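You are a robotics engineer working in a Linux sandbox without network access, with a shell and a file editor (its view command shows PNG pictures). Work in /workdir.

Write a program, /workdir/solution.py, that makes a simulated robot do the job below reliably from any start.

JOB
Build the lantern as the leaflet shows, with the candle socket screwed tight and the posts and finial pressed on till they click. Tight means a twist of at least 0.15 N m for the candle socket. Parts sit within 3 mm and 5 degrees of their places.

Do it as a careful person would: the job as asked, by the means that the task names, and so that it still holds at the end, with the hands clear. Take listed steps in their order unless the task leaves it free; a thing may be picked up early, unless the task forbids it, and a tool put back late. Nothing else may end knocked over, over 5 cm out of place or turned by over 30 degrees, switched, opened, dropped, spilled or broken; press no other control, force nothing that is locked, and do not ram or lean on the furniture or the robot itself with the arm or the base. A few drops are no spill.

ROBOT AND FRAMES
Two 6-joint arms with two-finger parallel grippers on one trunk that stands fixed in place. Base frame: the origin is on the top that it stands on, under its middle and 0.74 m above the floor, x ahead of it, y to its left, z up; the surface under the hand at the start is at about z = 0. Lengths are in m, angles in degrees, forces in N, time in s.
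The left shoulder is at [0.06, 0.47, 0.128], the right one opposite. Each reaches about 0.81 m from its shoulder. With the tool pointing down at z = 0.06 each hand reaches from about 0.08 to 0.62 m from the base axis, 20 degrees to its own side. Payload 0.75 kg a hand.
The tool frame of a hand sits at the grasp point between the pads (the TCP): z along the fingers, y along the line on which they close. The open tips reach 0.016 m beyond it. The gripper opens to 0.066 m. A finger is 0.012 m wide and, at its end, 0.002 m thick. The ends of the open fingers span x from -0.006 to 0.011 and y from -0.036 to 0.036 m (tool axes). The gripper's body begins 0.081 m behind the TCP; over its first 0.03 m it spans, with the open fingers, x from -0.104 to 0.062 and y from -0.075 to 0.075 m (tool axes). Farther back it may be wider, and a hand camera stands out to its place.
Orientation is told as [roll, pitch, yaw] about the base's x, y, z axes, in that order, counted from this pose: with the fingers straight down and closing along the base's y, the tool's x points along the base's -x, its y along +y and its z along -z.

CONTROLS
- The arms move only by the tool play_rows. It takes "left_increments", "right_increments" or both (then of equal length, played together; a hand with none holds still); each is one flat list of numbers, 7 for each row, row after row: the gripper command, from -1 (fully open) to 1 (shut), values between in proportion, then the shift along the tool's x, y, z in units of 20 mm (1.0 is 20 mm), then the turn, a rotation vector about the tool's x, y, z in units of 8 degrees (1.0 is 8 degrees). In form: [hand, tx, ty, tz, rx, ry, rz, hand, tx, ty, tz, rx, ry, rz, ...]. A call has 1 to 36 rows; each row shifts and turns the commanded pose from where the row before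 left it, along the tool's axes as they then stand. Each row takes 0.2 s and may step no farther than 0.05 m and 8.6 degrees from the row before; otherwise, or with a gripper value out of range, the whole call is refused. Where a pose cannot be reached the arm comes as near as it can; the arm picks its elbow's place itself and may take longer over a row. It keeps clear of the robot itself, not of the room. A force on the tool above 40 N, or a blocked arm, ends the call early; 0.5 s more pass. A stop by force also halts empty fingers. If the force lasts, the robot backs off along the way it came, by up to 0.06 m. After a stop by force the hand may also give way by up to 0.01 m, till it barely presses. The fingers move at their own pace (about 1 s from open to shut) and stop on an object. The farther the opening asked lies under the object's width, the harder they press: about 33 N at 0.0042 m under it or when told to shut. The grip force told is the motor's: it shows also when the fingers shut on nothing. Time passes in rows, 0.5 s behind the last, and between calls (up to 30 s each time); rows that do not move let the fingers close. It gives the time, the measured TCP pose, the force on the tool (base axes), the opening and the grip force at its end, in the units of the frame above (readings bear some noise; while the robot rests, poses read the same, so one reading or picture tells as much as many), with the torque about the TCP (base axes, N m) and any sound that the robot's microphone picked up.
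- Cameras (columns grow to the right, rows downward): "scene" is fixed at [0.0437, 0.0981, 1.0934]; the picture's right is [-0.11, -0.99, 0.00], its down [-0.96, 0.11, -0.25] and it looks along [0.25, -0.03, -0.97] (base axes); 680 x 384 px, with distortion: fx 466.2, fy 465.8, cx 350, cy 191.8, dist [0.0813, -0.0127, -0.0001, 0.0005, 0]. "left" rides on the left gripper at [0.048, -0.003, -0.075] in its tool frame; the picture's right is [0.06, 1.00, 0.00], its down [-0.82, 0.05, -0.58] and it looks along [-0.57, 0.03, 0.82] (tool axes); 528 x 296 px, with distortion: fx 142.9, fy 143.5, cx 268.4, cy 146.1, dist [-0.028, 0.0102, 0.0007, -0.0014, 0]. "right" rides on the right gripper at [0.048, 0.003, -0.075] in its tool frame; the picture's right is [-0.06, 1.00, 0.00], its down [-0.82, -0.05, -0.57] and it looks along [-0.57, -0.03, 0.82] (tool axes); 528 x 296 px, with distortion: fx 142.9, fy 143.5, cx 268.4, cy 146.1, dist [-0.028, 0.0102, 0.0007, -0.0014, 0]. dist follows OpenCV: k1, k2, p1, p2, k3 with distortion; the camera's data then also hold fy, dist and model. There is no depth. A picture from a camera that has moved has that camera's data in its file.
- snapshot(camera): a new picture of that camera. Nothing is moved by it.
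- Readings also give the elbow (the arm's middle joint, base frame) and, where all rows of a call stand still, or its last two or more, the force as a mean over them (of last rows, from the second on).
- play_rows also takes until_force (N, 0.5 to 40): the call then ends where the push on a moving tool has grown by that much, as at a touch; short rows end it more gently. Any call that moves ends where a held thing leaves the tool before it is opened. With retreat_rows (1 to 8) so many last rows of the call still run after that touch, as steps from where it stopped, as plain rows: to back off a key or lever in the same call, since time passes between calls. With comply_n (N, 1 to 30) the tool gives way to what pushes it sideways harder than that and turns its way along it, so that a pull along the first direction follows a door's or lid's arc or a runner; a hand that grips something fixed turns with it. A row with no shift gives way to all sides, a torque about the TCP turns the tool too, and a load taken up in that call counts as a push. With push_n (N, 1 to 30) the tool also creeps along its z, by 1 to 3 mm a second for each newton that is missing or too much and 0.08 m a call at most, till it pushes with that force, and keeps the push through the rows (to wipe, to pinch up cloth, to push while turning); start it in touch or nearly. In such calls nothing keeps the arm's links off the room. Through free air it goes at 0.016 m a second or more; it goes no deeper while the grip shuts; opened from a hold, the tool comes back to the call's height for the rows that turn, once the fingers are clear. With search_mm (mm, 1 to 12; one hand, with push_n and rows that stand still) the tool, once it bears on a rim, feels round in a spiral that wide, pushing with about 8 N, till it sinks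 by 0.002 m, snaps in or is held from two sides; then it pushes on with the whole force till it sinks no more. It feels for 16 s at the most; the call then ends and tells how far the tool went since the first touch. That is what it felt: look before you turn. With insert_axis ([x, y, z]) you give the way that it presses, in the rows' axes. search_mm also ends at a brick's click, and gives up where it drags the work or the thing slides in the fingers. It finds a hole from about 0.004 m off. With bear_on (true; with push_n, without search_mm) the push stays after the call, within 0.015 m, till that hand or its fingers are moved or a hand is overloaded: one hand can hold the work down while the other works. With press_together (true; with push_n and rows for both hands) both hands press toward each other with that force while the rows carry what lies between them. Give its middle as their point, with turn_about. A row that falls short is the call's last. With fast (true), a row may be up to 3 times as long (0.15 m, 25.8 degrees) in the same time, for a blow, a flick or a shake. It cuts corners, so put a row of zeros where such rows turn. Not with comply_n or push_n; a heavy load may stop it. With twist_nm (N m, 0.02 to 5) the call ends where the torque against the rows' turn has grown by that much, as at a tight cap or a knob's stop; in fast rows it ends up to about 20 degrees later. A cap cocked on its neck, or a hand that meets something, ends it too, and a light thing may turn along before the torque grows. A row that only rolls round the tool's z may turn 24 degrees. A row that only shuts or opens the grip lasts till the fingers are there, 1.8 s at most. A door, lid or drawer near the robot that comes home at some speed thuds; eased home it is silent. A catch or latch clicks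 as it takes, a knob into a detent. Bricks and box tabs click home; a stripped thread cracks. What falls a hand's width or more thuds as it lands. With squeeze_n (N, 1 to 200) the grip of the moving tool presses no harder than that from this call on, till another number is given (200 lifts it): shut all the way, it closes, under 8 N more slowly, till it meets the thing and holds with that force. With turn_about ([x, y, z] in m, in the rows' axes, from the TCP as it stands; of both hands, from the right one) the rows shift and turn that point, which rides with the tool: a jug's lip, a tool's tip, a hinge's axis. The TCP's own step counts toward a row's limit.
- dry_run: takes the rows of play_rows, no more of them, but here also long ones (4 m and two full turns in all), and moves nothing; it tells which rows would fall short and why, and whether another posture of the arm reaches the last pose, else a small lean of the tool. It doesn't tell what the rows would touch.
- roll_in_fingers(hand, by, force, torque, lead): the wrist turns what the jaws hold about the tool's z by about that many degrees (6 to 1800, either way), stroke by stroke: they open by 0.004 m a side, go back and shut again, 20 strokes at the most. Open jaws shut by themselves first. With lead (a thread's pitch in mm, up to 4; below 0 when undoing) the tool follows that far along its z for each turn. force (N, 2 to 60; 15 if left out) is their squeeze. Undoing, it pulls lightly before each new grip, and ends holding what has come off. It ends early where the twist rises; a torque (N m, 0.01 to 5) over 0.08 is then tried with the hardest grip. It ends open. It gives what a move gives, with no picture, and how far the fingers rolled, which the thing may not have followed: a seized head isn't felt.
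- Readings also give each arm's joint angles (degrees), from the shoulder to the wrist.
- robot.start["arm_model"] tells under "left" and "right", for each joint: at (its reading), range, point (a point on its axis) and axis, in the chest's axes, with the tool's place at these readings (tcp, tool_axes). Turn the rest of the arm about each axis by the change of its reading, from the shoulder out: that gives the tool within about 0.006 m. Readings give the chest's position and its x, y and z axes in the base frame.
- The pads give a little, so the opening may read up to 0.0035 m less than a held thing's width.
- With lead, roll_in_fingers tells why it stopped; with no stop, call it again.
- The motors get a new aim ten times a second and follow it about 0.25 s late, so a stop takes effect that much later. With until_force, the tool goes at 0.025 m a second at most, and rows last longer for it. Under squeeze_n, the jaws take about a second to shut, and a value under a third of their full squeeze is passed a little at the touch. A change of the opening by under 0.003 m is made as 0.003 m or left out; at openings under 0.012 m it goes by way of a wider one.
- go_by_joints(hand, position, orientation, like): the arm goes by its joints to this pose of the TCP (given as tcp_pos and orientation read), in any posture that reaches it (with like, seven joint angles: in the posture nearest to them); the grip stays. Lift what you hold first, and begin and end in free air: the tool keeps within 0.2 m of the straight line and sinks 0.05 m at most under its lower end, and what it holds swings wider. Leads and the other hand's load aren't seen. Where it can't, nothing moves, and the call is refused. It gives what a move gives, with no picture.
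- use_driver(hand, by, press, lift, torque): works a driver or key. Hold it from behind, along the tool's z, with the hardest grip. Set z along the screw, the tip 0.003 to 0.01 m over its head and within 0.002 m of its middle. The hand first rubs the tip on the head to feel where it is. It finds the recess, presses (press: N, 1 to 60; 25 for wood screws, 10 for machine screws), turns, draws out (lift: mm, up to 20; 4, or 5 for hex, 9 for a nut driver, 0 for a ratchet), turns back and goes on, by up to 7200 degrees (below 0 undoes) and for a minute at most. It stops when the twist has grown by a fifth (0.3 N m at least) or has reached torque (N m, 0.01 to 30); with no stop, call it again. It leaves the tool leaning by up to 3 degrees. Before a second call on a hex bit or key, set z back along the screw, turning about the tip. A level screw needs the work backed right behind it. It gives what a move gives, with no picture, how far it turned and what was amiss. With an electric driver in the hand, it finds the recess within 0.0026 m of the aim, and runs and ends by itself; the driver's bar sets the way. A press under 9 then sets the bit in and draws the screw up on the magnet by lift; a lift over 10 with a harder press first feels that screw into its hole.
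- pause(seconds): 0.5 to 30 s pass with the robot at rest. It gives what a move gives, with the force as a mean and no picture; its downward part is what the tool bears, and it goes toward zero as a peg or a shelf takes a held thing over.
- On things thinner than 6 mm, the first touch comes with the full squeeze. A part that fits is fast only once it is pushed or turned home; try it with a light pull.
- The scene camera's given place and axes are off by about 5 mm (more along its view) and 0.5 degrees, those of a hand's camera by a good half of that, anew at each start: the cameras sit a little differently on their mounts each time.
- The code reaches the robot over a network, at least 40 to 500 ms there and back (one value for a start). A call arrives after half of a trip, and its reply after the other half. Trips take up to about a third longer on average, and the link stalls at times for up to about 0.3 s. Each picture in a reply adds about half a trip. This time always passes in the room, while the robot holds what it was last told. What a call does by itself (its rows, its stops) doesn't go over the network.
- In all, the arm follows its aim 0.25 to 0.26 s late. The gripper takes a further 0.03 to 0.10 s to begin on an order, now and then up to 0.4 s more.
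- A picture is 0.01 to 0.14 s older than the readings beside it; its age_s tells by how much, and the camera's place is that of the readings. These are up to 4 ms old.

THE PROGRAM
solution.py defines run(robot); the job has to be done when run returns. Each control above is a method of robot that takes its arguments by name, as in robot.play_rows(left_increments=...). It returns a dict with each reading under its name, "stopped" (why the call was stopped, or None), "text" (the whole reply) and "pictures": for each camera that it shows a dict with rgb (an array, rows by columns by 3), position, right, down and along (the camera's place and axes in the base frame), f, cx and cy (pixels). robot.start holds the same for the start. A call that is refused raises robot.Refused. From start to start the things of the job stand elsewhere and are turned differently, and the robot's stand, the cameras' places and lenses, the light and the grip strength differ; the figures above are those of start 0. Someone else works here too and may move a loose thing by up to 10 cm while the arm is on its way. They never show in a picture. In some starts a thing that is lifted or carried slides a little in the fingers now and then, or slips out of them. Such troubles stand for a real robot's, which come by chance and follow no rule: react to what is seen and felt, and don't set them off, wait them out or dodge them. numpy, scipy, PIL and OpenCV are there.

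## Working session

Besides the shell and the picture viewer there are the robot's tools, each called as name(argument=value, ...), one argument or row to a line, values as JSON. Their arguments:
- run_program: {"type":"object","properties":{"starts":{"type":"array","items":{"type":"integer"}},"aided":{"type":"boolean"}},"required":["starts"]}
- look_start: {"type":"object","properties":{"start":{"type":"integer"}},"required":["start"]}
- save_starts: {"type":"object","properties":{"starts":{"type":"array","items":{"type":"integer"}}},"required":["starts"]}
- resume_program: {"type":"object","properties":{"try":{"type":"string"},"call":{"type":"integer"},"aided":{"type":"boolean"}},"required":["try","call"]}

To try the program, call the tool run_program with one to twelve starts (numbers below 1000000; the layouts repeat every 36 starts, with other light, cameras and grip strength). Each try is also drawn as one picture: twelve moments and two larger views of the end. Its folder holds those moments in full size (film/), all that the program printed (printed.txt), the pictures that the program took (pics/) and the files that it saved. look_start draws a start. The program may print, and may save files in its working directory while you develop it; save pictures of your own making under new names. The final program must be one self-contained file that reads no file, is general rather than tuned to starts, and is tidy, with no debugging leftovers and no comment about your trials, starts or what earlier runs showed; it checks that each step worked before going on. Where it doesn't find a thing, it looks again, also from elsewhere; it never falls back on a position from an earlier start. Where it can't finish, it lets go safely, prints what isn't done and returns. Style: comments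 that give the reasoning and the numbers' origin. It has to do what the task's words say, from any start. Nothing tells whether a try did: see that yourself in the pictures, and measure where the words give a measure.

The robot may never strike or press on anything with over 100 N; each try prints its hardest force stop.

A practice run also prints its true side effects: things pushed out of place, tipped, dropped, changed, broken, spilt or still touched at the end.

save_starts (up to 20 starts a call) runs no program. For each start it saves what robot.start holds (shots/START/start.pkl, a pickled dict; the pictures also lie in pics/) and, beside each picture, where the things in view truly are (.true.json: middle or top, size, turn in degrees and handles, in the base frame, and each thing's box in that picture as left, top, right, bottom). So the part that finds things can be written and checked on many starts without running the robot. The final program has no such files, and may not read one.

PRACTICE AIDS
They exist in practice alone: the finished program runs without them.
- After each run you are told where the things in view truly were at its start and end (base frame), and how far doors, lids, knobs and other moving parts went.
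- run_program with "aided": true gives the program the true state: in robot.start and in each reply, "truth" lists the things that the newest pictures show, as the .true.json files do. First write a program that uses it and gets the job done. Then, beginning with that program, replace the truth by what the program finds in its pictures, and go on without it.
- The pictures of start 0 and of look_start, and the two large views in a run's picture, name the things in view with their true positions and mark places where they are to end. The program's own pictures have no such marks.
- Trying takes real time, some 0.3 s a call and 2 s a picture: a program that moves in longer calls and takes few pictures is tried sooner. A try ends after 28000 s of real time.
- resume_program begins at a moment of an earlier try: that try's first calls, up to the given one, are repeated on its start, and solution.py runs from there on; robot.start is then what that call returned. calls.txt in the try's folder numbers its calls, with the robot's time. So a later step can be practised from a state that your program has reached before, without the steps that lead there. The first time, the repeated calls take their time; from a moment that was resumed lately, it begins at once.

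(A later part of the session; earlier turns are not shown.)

View /workdir/v/a.png

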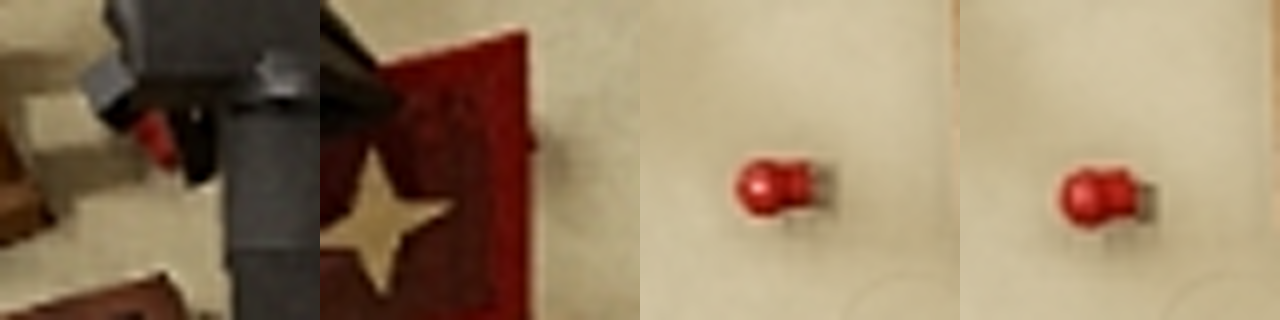

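```bash
cd /workdir; sed -n '/checkpoint stand/,/checkpoint screw/p' runs/016_start2/log.txt | grep -E "twist|  M |TRUE" | cut -c1-200 | tail -22; grep -A22 "^#10[78] " runs/016_start2/texts.txt | grep -iE "^#|stop|torque|twist|heard" | cut -c1-300
```

```text
     M [-0.1, -0.09, -0.15] j6 109 tcp [181.6413 165.509   75.6053]
  #88 t198 play l rows32 {'twist_nm': 0.2} F[-1  2  0] w26.2 g34  
     M [-0.01, -0.03, 0.15] j6 -109 tcp [182.0359 166.0314  75.4067]
   TRUE candle socket [ 0.  0. 60.] yaw 37.0 tilt 0 [0.04, 0.079] base ([0.183, 0.167, 0.026], 34.0)
     M [-0.07, -0.01, -0.12] j6 109 tcp [181.6318 166.2304  75.1044]
  #93 t217 play l rows32 {'twist_nm': 0.2} F[-1  4  2] w26.2 g34  
     M [-0.1, -0.01, 0.17] j6 -110 tcp [182.1382 166.2279  74.602 ]
   TRUE candle socket [ 0.  0. 59.] yaw -186.0 tilt 0 [0.04, 0.079] base ([0.183, 0.167, 0.026], 34.0)
     M [0.09, -0.03, -0.1] j6 109 tcp [182.0405 165.729   74.4074]
  #98 t234 play l rows32 {'twist_nm': 0.2} F[ 1 -4  2] w26.2 g33  
     M [0.24, -0.08, 0.07] j6 -110 tcp [181.8349 166.326   73.9014]
   TRUE candle socket [ 0.  0. 59.] yaw -50.0 tilt 0 [0.039, 0.078] base ([0.183, 0.167, 0.026], 34.0)
     M [-0.04, -0.02, -0.12] j6 109 tcp [181.1261 167.2228  73.995 ]
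  #103 t252 play l rows32 {'twist_nm': 0.2} F[ 2 -4  0] w26.2 g33  
     M [0.19, -0.05, 0.1] j6 -110 tcp [181.5365 166.7232  73.7031]
   TRUE candle socket [ 0.  0. 58.] yaw 84.0 tilt 0 [0.039, 0.078] base ([0.182, 0.167, 0.026], 34.0)
     M [0.13, -0.05, -0.09] j6 109 tcp [181.2334 166.5242  73.7051]
  #108 t271 play l rows32 {'twist_nm': 0.2} F[0 0 1] w26.2 g33 stopped in row 30 (left hand): the torque grew by the amount asked; the commanded pose is now the measured one 
     M [-0.05, 0.03, -0.36] j6 -92 tcp [181.1353 166.9189  73.3035]
  #109 t273 play l rows13 {'twist_nm': 0.2} F[1 0 1] w26.2 g33 stopped in row 3 (left hand): the torque grew by the amount asked; the commanded pose is now the measured one 
     M [-0.05, 0.0, -0.39] j6 -94 tcp [181.1425 166.8158  73.3087]
   TRUE candle socket [ 0.  0. 57.] yaw -126.0 tilt 0 [0.038, 0.077] base ([0.182, 0.167, 0.026], 34.0)
#107 play_rows
left_ft_torque: [-0.16, -0.1, -0.1]
right_ft_torque: [-0.02, 0.0, 0.01]
#108 play_rows
left_ft_torque: [-0.05, 0.03, -0.36]
right_ft_torque: [0.02, 0.0, 0.03]
stopped in row 30 (left hand): the torque grew by the amount asked; the commanded pose is now the measured one
#109 play_rows
```

```bash
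cd /workdir && ls && wc -l src/*.py && cat build.py && cat src/10_kin.py src/20_shapes.py
```

```text
__pycache__
build.py
cal1.pkl
cal1.py
cal2.py
cal3.py
cal4.py
dev_env.py
f1.txt
f2.txt
fd.py
feas.py
fitdims.py
geo0.py
lg.py
lib0.py
lk.py
mont.py
pal.py
pics
reach.py
rect.py
rp.py
runs
rv.py
shots
solution.py
src
start0
t1.py
t10.py
t11.py
t12.py
t13.py
t14.py
t15.py
t16.py
t17.py
t18.py
t19.py
t2.py
t20.py
t3.py
t4.py
t5.py
t6.py
t7.py
t8.py
t9.py
tf.py
tf2.py
tr.py
up.py
v
vis0.py
vv.pkl
  178 src/10_kin.py
  291 src/20_shapes.py
  462 src/30_vision.py
  265 src/40_motion.py
  152 src/50_plan.py
   95 src/60_find.py
  146 src/70_job.py
   75 src/dev.py
  109 src/exp.py
   19 src/hyst.py
   18 src/wide.py
 1810 total
import glob,sys
parts=sorted(glob.glob('/workdir/src/[0-9]*.py'))+['/workdir/src/%s.py'%a for a in sys.argv[1:]]
s='\n\n'.join(open(p).read().strip('\n')+'\n' for p in parts)
compile(s,'solution.py','exec');open('/workdir/solution.py','w').write(s);print(len(s.splitlines()),'lines')
"""Builds the leaflet's lantern with two arms.

The parts are found by laying their outlines over the pictures. One Kalman filter holds the places
of all parts together with the errors of the arms' readings, so every picture also calibrates the
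arm that took it. Each part is then taken with a grip that reaches both the part and its place
clear of everything else, lined up by eye, set down by feel, and checked.

Poses are 4 x 4 matrices. Lengths are in m and angles in radians unless a name says otherwise.
"""
import collections
import contextlib
import copy
import functools
import itertools

import cv2
import numpy as np
from scipy.spatial import ConvexHull
from scipy.spatial.transform import Rotation

MM = 0.001
DEG = np.pi / 180
UP = np.array([0.0, 0.0, 1.0])
HANDS = ("left", "right")
OTHER = {"left": "right", "right": "left"}


class Trouble(Exception):
    """A step did not work; the text says what was seen or felt."""


class NoWay(Trouble):
    """An arm cannot get to a pose; nothing has moved."""


# ---------------------------------------------------------------------------------- poses

def pose(position=(0, 0, 0), axes=None):
    result = np.eye(4)
    result[:3, 3] = position
    if axes is not None:
        result[:3, :3] = axes
    return result


def turn(axis, angle):
    """Rotation about axis 0, 1 or 2; an array of angles gives a stack of matrices."""
    angle = np.asarray(angle, float)
    i, j = (axis + 1) % 3, (axis + 2) % 3
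    result = np.zeros(angle.shape + (3, 3))
    result[..., axis, axis] = 1
    result[..., i, i] = result[..., j, j] = np.cos(angle)
    result[..., j, i] = np.sin(angle)
    result[..., i, j] = -np.sin(angle)
    return result


def spin(vector):
    return Rotation.from_rotvec(vector).as_matrix()


def spin_of(axes):
    return Rotation.from_matrix(axes).as_rotvec()


def inverse(frame):
    return pose(-frame[:3, 3] @ frame[:3, :3], frame[:3, :3].T)


def carry(frame, points):
    return np.asarray(points) @ frame[:3, :3].T + frame[:3, 3]


def nudged(frame, twist):
    """The frame shifted by twist[:3] and turned about its own origin by twist[3:]."""
    return pose(frame[:3, 3] + twist[:3], spin(twist[3:]) @ frame[:3, :3])


def raised(frames, height):
    result = np.array(frames)
    result[..., 2, 3] += height
    return result


def miss(frame, other):
    """Distance and angle between two poses."""
    return np.linalg.norm(frame[:3, 3] - other[:3, 3]), np.linalg.norm(spin_of(frame[:3, :3].T @ other[:3, :3]))


def lever(offset):
    """Turns the twist of a frame into that of a point fixed to it at this offset."""
    result = np.eye(6)
    result[:3, 3:] = np.cross(offset, np.eye(3))
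    return result


def both(axes):
    return np.kron(np.eye(2), axes)


def unit(vector):
    return vector / (np.linalg.norm(vector, axis=-1, keepdims=True) + 1e-12)


def heading(vector):
    return np.arctan2(vector[1], vector[0])


def angle_between(a, b):
    return np.arccos(np.clip(unit(a) @ unit(b), -1, 1))


# ---------------------------------------------------------------------------------- the arms

# The tool's axes at orientation [0, 0, 0]: fingers down, hand camera on the robot's side.
FINGERS_DOWN = np.diag([-1.0, 1.0, -1.0])
# Link lengths and joint ranges as robot.start["arm_model"] gives them; its third joint is fixed
# and left out. The two arms count their first, fourth and last joint in opposite senses.
SHOULDER = {"left": np.array([0.06, 0.47, 0.128]), "right": np.array([0.06, -0.47, 0.128])}
SENSE = {"left": -1.0, "right": 1.0}
UPPER_ARM = np.array([0.0596, 0.0, 0.300])
FOREARM, WRIST_TO_TCP = 0.300, 0.1997
# The ranges are narrowed by a few degrees, the size of the readings' error. A straight elbow
# (11 degrees) and a straight wrist (0) are kept away from, as rows cannot steer through them.
JOINT_LOW = np.array([-150, -95, 26, -165, 14, -170]) * DEG
JOINT_HIGH = np.array([150, 66, 168, 165, 121, 170]) * DEG


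def links(hand, joints):
    """Poses of the upper arm, the forearm and the tool, for one row of joints or many."""
    q = np.moveaxis(np.asarray(joints), -1, 0)
    sense = SENSE[hand]
    upper = turn(2, sense * q[0]) @ turn(1, q[1])
    fore = upper @ turn(1, q[2])
    tool = fore @ turn(2, sense * q[3]) @ turn(1, q[4]) @ turn(2, sense * q[5])
    elbow = SHOULDER[hand] + upper @ UPPER_ARM
    tcp = elbow + FOREARM * fore[..., 2] + WRIST_TO_TCP * tool[..., 2]
    frames = np.zeros((3,) + q.shape[1:] + (4, 4))
    frames[..., 3, 3] = 1
    for frame, axes, at in zip(frames, (upper, fore, tool), (SHOULDER[hand], elbow, tcp)):
        frame[..., :3, :3], frame[..., :3, 3] = axes, at
    return frames


def forward(hand, joints):
    return links(hand, joints)[2]


def jacobian(hand, joints):
    frames = forward(hand, joints + np.vstack([np.zeros(6), 1e-6 * np.eye(6)]))
    return np.hstack([frames[1:, :3, 3] - frames[0, :3, 3],
                      spin_of(frames[1:, :3, :3] @ frames[0, :3, :3].T)]).T / 1e-6


def solve(hand, tool):
    """Joints for one tool pose or many, elbow up and wrist bent down; ranges are not checked."""
    x, y, z = np.moveaxis(tool[..., :3, 3] - WRIST_TO_TCP * tool[..., :3, 2] - SHOULDER[hand], -1, 0)
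    upper, kink = np.linalg.norm(UPPER_ARM), np.arctan2(UPPER_ARM[0], UPPER_ARM[2])
    bend = np.arccos(np.clip((x * x + y * y + z * z - upper**2 - FOREARM**2) / (2 * upper * FOREARM), -1, 1))
    lean = np.arctan2(np.hypot(x, y), z) - np.arctan2(FOREARM * np.sin(bend), upper + FOREARM * np.cos(bend))
    rest = turn(1, -lean - bend) @ turn(2, -np.arctan2(y, x)) @ tool[..., :3, :3]
    sense = SENSE[hand]
    return np.stack([sense * np.arctan2(y, x), lean - kink, bend + kink,
                     sense * np.arctan2(rest[..., 1, 2], rest[..., 0, 2]), np.arccos(np.clip(rest[..., 2, 2], -1, 1)),
                     sense * np.arctan2(rest[..., 2, 1], -rest[..., 2, 0])], axis=-1)


def joint_room(joints):
    """How far the joint nearest to the end of its range is from it; below 0 is out of reach."""
    return np.minimum(joints - JOINT_LOW, JOINT_HIGH - joints).min(axis=-1)


def tool_axes(towards, lean):
    """Fingers leaning from straight down towards a heading. They close square to that heading,
    and the hand camera is on the side that they lean away from (for a lean below 0, on top)."""
    return turn(2, towards) @ turn(1, -lean) @ FINGERS_DOWN


# ---------------------------------------------------------------------------------- shapes

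class Shape:
    """Convex pieces, each of one material. Sizes are given in mm."""

    def __init__(self, creases=False):
        self.creases = creases      # whether edges within one material show well enough to use
        self.planes, self.materials, self.corners = [], [], []
        self.lines, self.rings, self.cones = [], [], []
        self.bulk = []              # (middle, half sizes) of what the arms have to keep clear of

    def piece(self, material, corners):
        corners = np.asarray(corners, float) * MM
        planes = ConvexHull(corners).equations
        self.planes.append(planes[np.unique(planes.round(5), axis=0, return_index=True)[1]])
        self.materials.append(MATERIALS.index(material))
        self.corners.append(corners)
        self.radius = np.linalg.norm(np.vstack(self.corners), axis=1).max()
        return self

    def box(self, material, half, low, high, at=(0, 0), top=None):
        """A block, or with the half sizes of its top a stump of a pyramid."""
        signs = np.array([(1, 1), (-1, 1), (-1, -1), (1, -1)])
        foot = np.c_[signs * half + at, [low] * 4]
        head = np.c_[signs * (half if top is None else top) + at, [high] * 4]
        self.lines += list(zip(head * MM, np.roll(head, 1, 0) * MM))
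        if high - low > 0.5:        # anything thinner is a mark on a face: a hole or a groove
            self.lines += list(zip(foot * MM, np.roll(foot, 1, 0) * MM)) + list(zip(foot * MM, head * MM))
        return self.piece(material, np.vstack([foot, head]))

    def lathe(self, material, profile, at=(0, 0)):
        """A turned piece from (radius, height) pairs, bottom up."""
        around = np.arange(16) * np.pi / 8
        for (r0, z0), (r1, z1) in zip(profile, profile[1:]):
            if z1 > z0:
                self.piece(material, [(at[0] + r * np.cos(a), at[1] + r * np.sin(a), z)
                                      for r, z in ((r0, z0), (r1, z1)) for a in around])
            if z1 - z0 > 0.5:
                self.cones.append(np.array([*at, r0, z0, r1, z1]) * MM)
        flat = profile[-1][1] - profile[0][1] <= 0.5
        for r, z in profile[-1 if flat else 0:]:
            ring = np.array([*at, r, z]) * MM
            self.rings = [other for other in self.rings if np.abs(other - ring).max() > 0.2 * MM] + [ring]
        return self

    def bowl(self, material, section):
        """A hollow turned wall from its section: inner foot, inner rim, outer rim, outer foot."""
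        for start in np.arange(16) * np.pi / 8:
            self.piece(material, [(1.01 * r * np.cos(a), 1.01 * r * np.sin(a), z)
                                  for r, z in section for a in (start, start + np.pi / 8)])
        self.rings += [np.array([0, 0, r, z]) * MM for r, z in section[2:]]
        self.cones.append(np.array([0, 0, *section[3], *section[2]]) * MM)
        return self

    def fills(self, half, low, high, at=(0, 0)):
        """Room that the shape takes up: a block, or for a single half size a cylinder."""
        self.bulk.append((np.array([*at, (low + high) / 2]) * MM, np.append(half, (high - low) / 2) * MM))
        return self

    def padded(self, margin):
        self.bulk = [(middle, half + margin) for middle, half in self.bulk]
        return self

    def outline(self, eye, step):
        """Points about a step apart on all edges as seen from the eye, with their directions and
        the number of the line, or quarter of a ring, that each lies on."""
        lines = list(self.lines)
        for x, y, r0, z0, r1, z1 in self.cones:
            off = eye[:2] - (x, y)
            cosine = (r0 + (r1 - r0) * (eye[2] - z0) / (z1 - z0)) / (np.hypot(*off) + 1e-9)
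            if abs(cosine) < 1:
                for a in heading(off) + np.arccos(cosine) * np.array([1, -1]):
                    lines.append([np.array([x + r * np.cos(a), y + r * np.sin(a), z])
                                  for r, z in ((r0, z0), (r1, z1))])
        points, directions, numbers = [], [], []
        for a, b in lines:
            count = int(np.clip(np.linalg.norm(b - a) / step, 1, 40))
            points.append(a + (np.arange(count)[:, None] + 0.75) / (count + 0.5) * (b - a))
            directions.append(np.tile(unit(b - a), (count, 1)))
            numbers.append(np.full(count, 4 * len(numbers)))
        for x, y, r, z in self.rings:
            count = int(np.clip(2 * np.pi * r / step, 6, 90))
            a = np.arange(count) * 2 * np.pi / count
            points.append(np.c_[x + r * np.cos(a), y + r * np.sin(a), np.full(count, z)])
            directions.append(np.c_[-np.sin(a), np.cos(a), np.zeros(count)])
            numbers.append(4 * len(numbers) + np.arange(count) * 4 // count)
        return np.vstack(points), np.vstack(directions), np.concatenate(numbers)

    def cast(self, eye, rays, shrink=0.0):
        """Distance along each ray to the first piece (infinite for none), and its material."""
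        depth, material = np.full(len(rays), np.inf), np.zeros(len(rays), int)
        for planes, kind in zip(self.planes, self.materials):
            height = planes[:, :3] @ eye + planes[:, 3] + shrink
            slope = rays @ planes[:, :3].T
            crossing = -height / np.where(np.abs(slope) < 1e-9, 1e-9, slope)
            enter = np.where(slope < -1e-9, crossing, 0).max(axis=1)
            leave = np.where(slope < -1e-9, np.inf, crossing).min(axis=1)
            hit = (enter < leave) & (enter < depth)
            depth[hit], material[hit] = enter[hit], kind
        return depth, material


# How each material looks: mean and spread of log green, log red/green and log green/blue, with
# the table's own colour taken off. "robot" is never trusted as a backdrop.
PALETTE = {
    "table": ((0.00, 0.00, 0.00), (0.22, 0.03, 0.07)),
    "mahogany": ((-1.10, 0.47, 0.16), (0.30, 0.12, 0.14)),
    "hole": ((-2.30, 0.40, -0.05), (0.40, 0.22, 0.16)),
    "pine": ((-0.38, 0.22, 0.35), (0.32, 0.07, 0.11)),
    "groove": ((-1.30, 0.32, 0.44), (0.45, 0.11, 0.19)),
    "oak": ((-0.80, 0.31, 0.30), (0.55, 0.08, 0.13)),
    "brass": ((-0.70, 0.31, 0.76), (0.40, 0.09, 0.26)),
    "brass wall": ((-0.95, 0.36, 0.62), (0.55, 0.12, 0.33)),      # mirrors what is round it
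    "tin": ((-0.20, 0.02, 0.00), (0.38, 0.06, 0.14)),
    "tin wall": ((-0.55, 0.04, 0.04), (0.35, 0.04, 0.09)),
    "wax": ((0.05, 0.00, -0.04), (0.25, 0.04, 0.09)),
    "red": ((-1.50, 1.30, 0.08), (0.42, 0.30, 0.13)),
    "green": ((-0.60, -0.60, 0.62), (0.36, 0.22, 0.20)),
    "blue": ((-1.08, -0.30, -0.78), (0.28, 0.18, 0.18)),
    "yellow": ((-0.21, 0.17, 1.12), (0.24, 0.07, 0.26)),
    "red glass": ((-1.60, 1.03, 0.07), (0.75, 0.55, 0.16)),
    "green glass": ((-0.80, -0.10, 0.36), (0.50, 0.26, 0.28)),
    "blue glass": ((-1.25, 0.00, -0.48), (0.58, 0.20, 0.35)),
    "yellow glass": ((-0.55, 0.34, 1.09), (0.20, 0.09, 0.48)),
    "shelf": ((-0.70, 0.38, 0.65), (0.45, 0.08, 0.20)),
    "paper": ((0.05, -0.01, -0.14), (0.20, 0.03, 0.05)),
    "finger": ((-1.60, 0.00, -0.10), (0.35, 0.10, 0.15)),
    "print": ((-0.87, 0.15, 0.24), (0.45, 0.25, 0.16)),
    "robot": ((0.00, 0.00, 0.00), (9.00, 9.00, 9.00)),
}
MATERIALS = list(PALETTE)
MEANS, SPREADS = np.array(list(PALETTE.values())).transpose(1, 0, 2)
MOTLEY = ("print", "red glass", "green glass", "blue glass", "yellow glass")

# The parts, measured in the hand cameras' pictures. Each stands upright on its origin, as it does
# in the lantern, except that a post's origin is at its shoulder, over the tenon.
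BASE_TOP, POST_OFFSET = 36 * MM, 55 * MM
CORNERS = ((1, 1), (-1, 1), (-1, -1), (1, -1))


def base_shape(step=18, top=36, stud=2.9, tip=49.4, half=78, hole=7.6, at=55):
    shape = Shape().box("mahogany", half, step, top).box("print", 84, 0, step - 3).box("mahogany", 84, step - 3, step)
    for x, y in CORNERS:
        shape.box("hole", hole, top, top + 0.05, at=(at * x, at * y))
    return shape.lathe("brass", [(stud, top), (stud, tip), (1.5, 52)]).fills((84, 84), 0, 36).fills(3, 36, 52)


def dish_shape(foot=24.1, rim=27.7, high=11, wall=1.3, floor=1.8, inner=22.9, hole=3.6):
    shape = Shape(creases=True).lathe("tin", [(inner, floor - 0.4), (inner, floor)])
    shape.bowl("tin wall", [(inner, floor), (rim - wall, high), (rim, high), (foot, 0)])
    return shape.lathe("table", [(hole, floor), (hole, floor + 0.05)]).fills(27.5, 0, 12)


def socket_shape(stem=8.9, neck=14.2, shoulder=18.9, cup=14.4, high=38.5, bore=10.7):
    shape = Shape().lathe("brass wall", [(stem, 0), (stem, neck), (cup, shoulder), (cup, high - 0.1)])
    shape.lathe("brass", [(cup, high - 0.1), (cup, high)]).lathe("groove", [(bore, high), (bore, high + 0.05)])
    return shape.fills(14.3, 18, 39).fills(9, 0, 18)


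def candle_shape(radius=9.8, high=57):
    return Shape(creases=True).lathe("wax", [(radius, 0), (radius, high)]).fills(10, 0, 61)


def post_shape(half=11.5, high=130.1, peg=4.2, tip=141.7, groove=2.6):
    shape = Shape(creases=True).box("pine", half, 0, high).box("pine", 6.5, -14, 0)
    shape.box("groove", (half + 0.05, groove), 0.1, high - 8).box("groove", (groove, half + 0.05), 0.1, high - 8)
    # The grooves run out into funnels, so their ends show no edge.
    shape.lines = [(a, b) for a, b in shape.lines if a[2] != b[2] or a[2] not in (0.1 * MM, (high - 8) * MM)]
    return shape.lathe("pine", [(peg, high), (peg, high + 5), (1.5, tip)]).fills((11.5, 11.5), 0, 130).fills(5, -14, 141)


def pane_shape(colour, half=47.8, thick=1.95, high=127.8, border=10.8):
    shape = Shape().box(colour + " glass", (half - border, 0.6), border, high - border)
    for side in (1, -1):
        shape.box(colour, (border / 2, thick), 0, high, at=(side * (half - border / 2), 0))
    shape.box(colour, (half - border, thick), 0, border).box(colour, (half - border, thick), high - border, high)
    return shape.fills((48, 2), 0, 128)


def frame_shape(outer=71.8, inner=40.2, high=12.8, hole=5.4):
    shape = Shape()
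    middle, bar = (outer + inner) / 2, (outer - inner) / 2
    for side in (1, -1):
        for half, at in (((outer, bar), (0, side * middle)), ((bar, inner), (side * middle, 0))):
            shape.box("mahogany", half, 0, high, at).fills(half, 0, high, at)
    for x, y in CORNERS:
        shape.lathe("hole", [(hole, high), (hole, high + 0.05)], at=(55 * x, 55 * y))
    return shape


def roof_shape(eaves=66, low=12, ridge=16, high=48, chimney=15.9, cap=67.5, pin=3.7, lip=38):
    shape = Shape(creases=True).box("tin", eaves, low, high, top=ridge).box("tin", lip, 0, low)
    shape.lathe("tin", [(chimney, high), (chimney, cap)]).lathe("brass", [(pin, cap), (pin, 75), (1.2, 79)])
    for half, bottom in ((66, 12), (53, 21), (41, 30), (28, 39)):
        shape.fills((half, half), bottom, bottom + 9)
    return shape.fills((lip, lip), 0, 12).fills(16, 48, 68).fills(4, 68, 79)


def finial_shape(collar=10.7, neck=12, belly=13.8, waist=19.4, upper=10.7, shoulder=29.1, crown=2, high=34):
    profile = [(collar, 0), (collar, neck), (belly, waist), (upper, shoulder), (crown, high)]
    return Shape().lathe("red", profile).fills(14, 0, 34)


def holder_shape(long=108, wide=24.3, step=6, high=24):
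    return Shape().box("oak", (108, 30), 0, step).box("oak", (long, wide), step, high).fills((108, 30), 0, 24)


def rack_shape(step=8, high=34, cheek=6.0, half=39):
    shape = Shape().box("oak", (40, 90), 0, step)
    for slot, side in itertools.product(PANE_SLOTS, (1, -1)):
        shape.box("oak", (half, cheek / 2), step, high, at=(0, slot / MM + side * (2.5 + cheek / 2)))
    return shape.fills((40, 90), 0, 34)


def shelves_shape(gap=260, wide=421, deep=215, high=115, slab=14):
    """The two shelves at the back of the table; the origin lies midway between their fronts."""
    shape = Shape().fills((20, 900), 0, 900, at=(deep + 30, 0))     # the wall behind them
    for side in (1, -1):
        at = (deep / 2, side * (gap + wide / 2))
        shape.box("shelf", (deep / 2, wide / 2), high - slab, high, at).fills((deep / 2, wide / 2), 0, high, at)
        for y in np.linspace(gap + 7, gap + wide - 7, 4):
            shape.box("shelf", (deep / 2 - 2, 6), 0, high - slab, at=(deep / 2, side * y))
        shape.fills((45, 140), high, high + 85, at=(105, side * (gap + 280)))   # their tins
    return shape


def leaflet_shape(half=210, high=305):
    return Shape().box("paper", (1, half), 0, high).fills((30, half), 0, high, at=(28, 0))


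# Where the posts stand along their holder's x and the panes along their rack's y.
POST_SLOTS = np.array([-84, -28, 28, 84]) * MM
PANE_SLOTS = np.array([-69, -23, 23, 69]) * MM


def finger_shape(width, tip=16, near=8.3, far=-1.5, root=-28, flare=7.6, slope=25, side=19.8):
    """The two fingers' sharp edges in the tool frame, which show where the hand camera sits."""
    shape = Shape()
    for s in (1, -1):
        def at(x, y, z):
            return np.array([x, s * (width / MM / 2 + y), z])
        a, b, c, d = at(near, 0, tip), at(far, 0, tip), at(root, flare, -55), at(side, slope, -40)
        shape.piece("finger", [a, b, c, d, at(near, 1.5, tip), at(far, 1.5, tip), at(root, slope, -55)])
        shape.lines += [(a * MM, b * MM), (b * MM, (b + 0.85 * (c - b)) * MM),
                        (at(near, 1.5, tip) * MM, (0.4 * at(near, 1.5, tip) + 0.6 * d) * MM)]
    return shape


ARM_GAP = 12 * MM       # extra room round an arm: between two arms the errors of both add up


@functools.lru_cache(None)
def hand_shape(width):
    """What the hand hides, with a millimetre or two to spare."""
    shape = Shape()
    for s in (1, -1):
        for sections in (((17.5, -5.5, 7, -0.7, 4), (-40, -25, 20, -0.7, 27), (-58, -33, 22, -0.7, 28)),
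                         ((-38, -30, 22, 2, 27), (-47, -33, 29.5, 2, 27.5), (-57, -33, 29.5, 2, 27.5),
                          (-80, -33, 20, 2, 28))):
            shape.piece("robot", [(x, s * (width / MM / 2 + y), z) for z, x0, x1, y0, y1 in sections
                                  for x in (x0, x1) for y in (y0, y1)])
    for half, low, high, x in (((28, 80), -98, -74, -6), ((44, 44), -225, -95, 0), ((40, 30), -138, -88, -80)):
        shape.box("robot", half, low, high, at=(x, 0)).fills(half, low, high, at=(x, 0))
    reach = width / MM / 2
    shape.fills((14, reach + 14), -15, 17).fills((30, reach + 27), -75, -15)
    return shape.fills((22, 14), -110, -66, at=(42, 0)).padded(ARM_GAP)


def limb_shapes():
    """Upper arm and forearm, each in its own frame, stout enough to cover their motors."""
    upper, fore = Shape(), Shape()
    for limb, half, low, high, x in ((upper, (35, 55), -30, 320, 0), (upper, (60, 55), 260, 345, 35),
                                     (fore, (35, 55), -30, 90, 0), (fore, (30, 30), 90, 210, 0),
                                     (fore, (40, 45), 200, 335, 0)):
        limb.box("robot", half, low, high, at=(x, 0)).fills(half, low, high, at=(x, 0))
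    return upper.padded(ARM_GAP), fore.padded(ARM_GAP)


def stand_shape():
    """The arms' feet, the pole between them with its head, and the wall on the right, in the base frame."""
    shape = Shape().lathe("robot", [(58, 0), (58, 30), (40, 90)]).fills(58, 0, 90)
    shape.piece("robot", [(x + dx, y, z) for x, z in ((0, 60), (-165, 565)) for dx in (-22, 22) for y in (-20, 20)])
    for y in (470, -470):
        shape.lathe("robot", [(105, 0), (105, 15), (70, 15), (60, 130)], at=(60, y))
        shape.box("robot", (60, 45), 0, 50, at=(-60, y)).fills(105, 0, 15, at=(60, y)).fills(68, 0, 150, at=(60, y))
    shape.box("robot", (38, 52), 660, 720, at=(-115, 0)).box("robot", (22, 20), 550, 740, at=(-160, 0))
    for z in range(90, 600, 85):
        shape.fills((38, 22), z, z + 85, at=((18 - z) / 3.06, 0))
    return shape.fills((70, 55), 600, 750, at=(-130, 0)).fills((900, 20), 0, 900, at=(0, -790))
```

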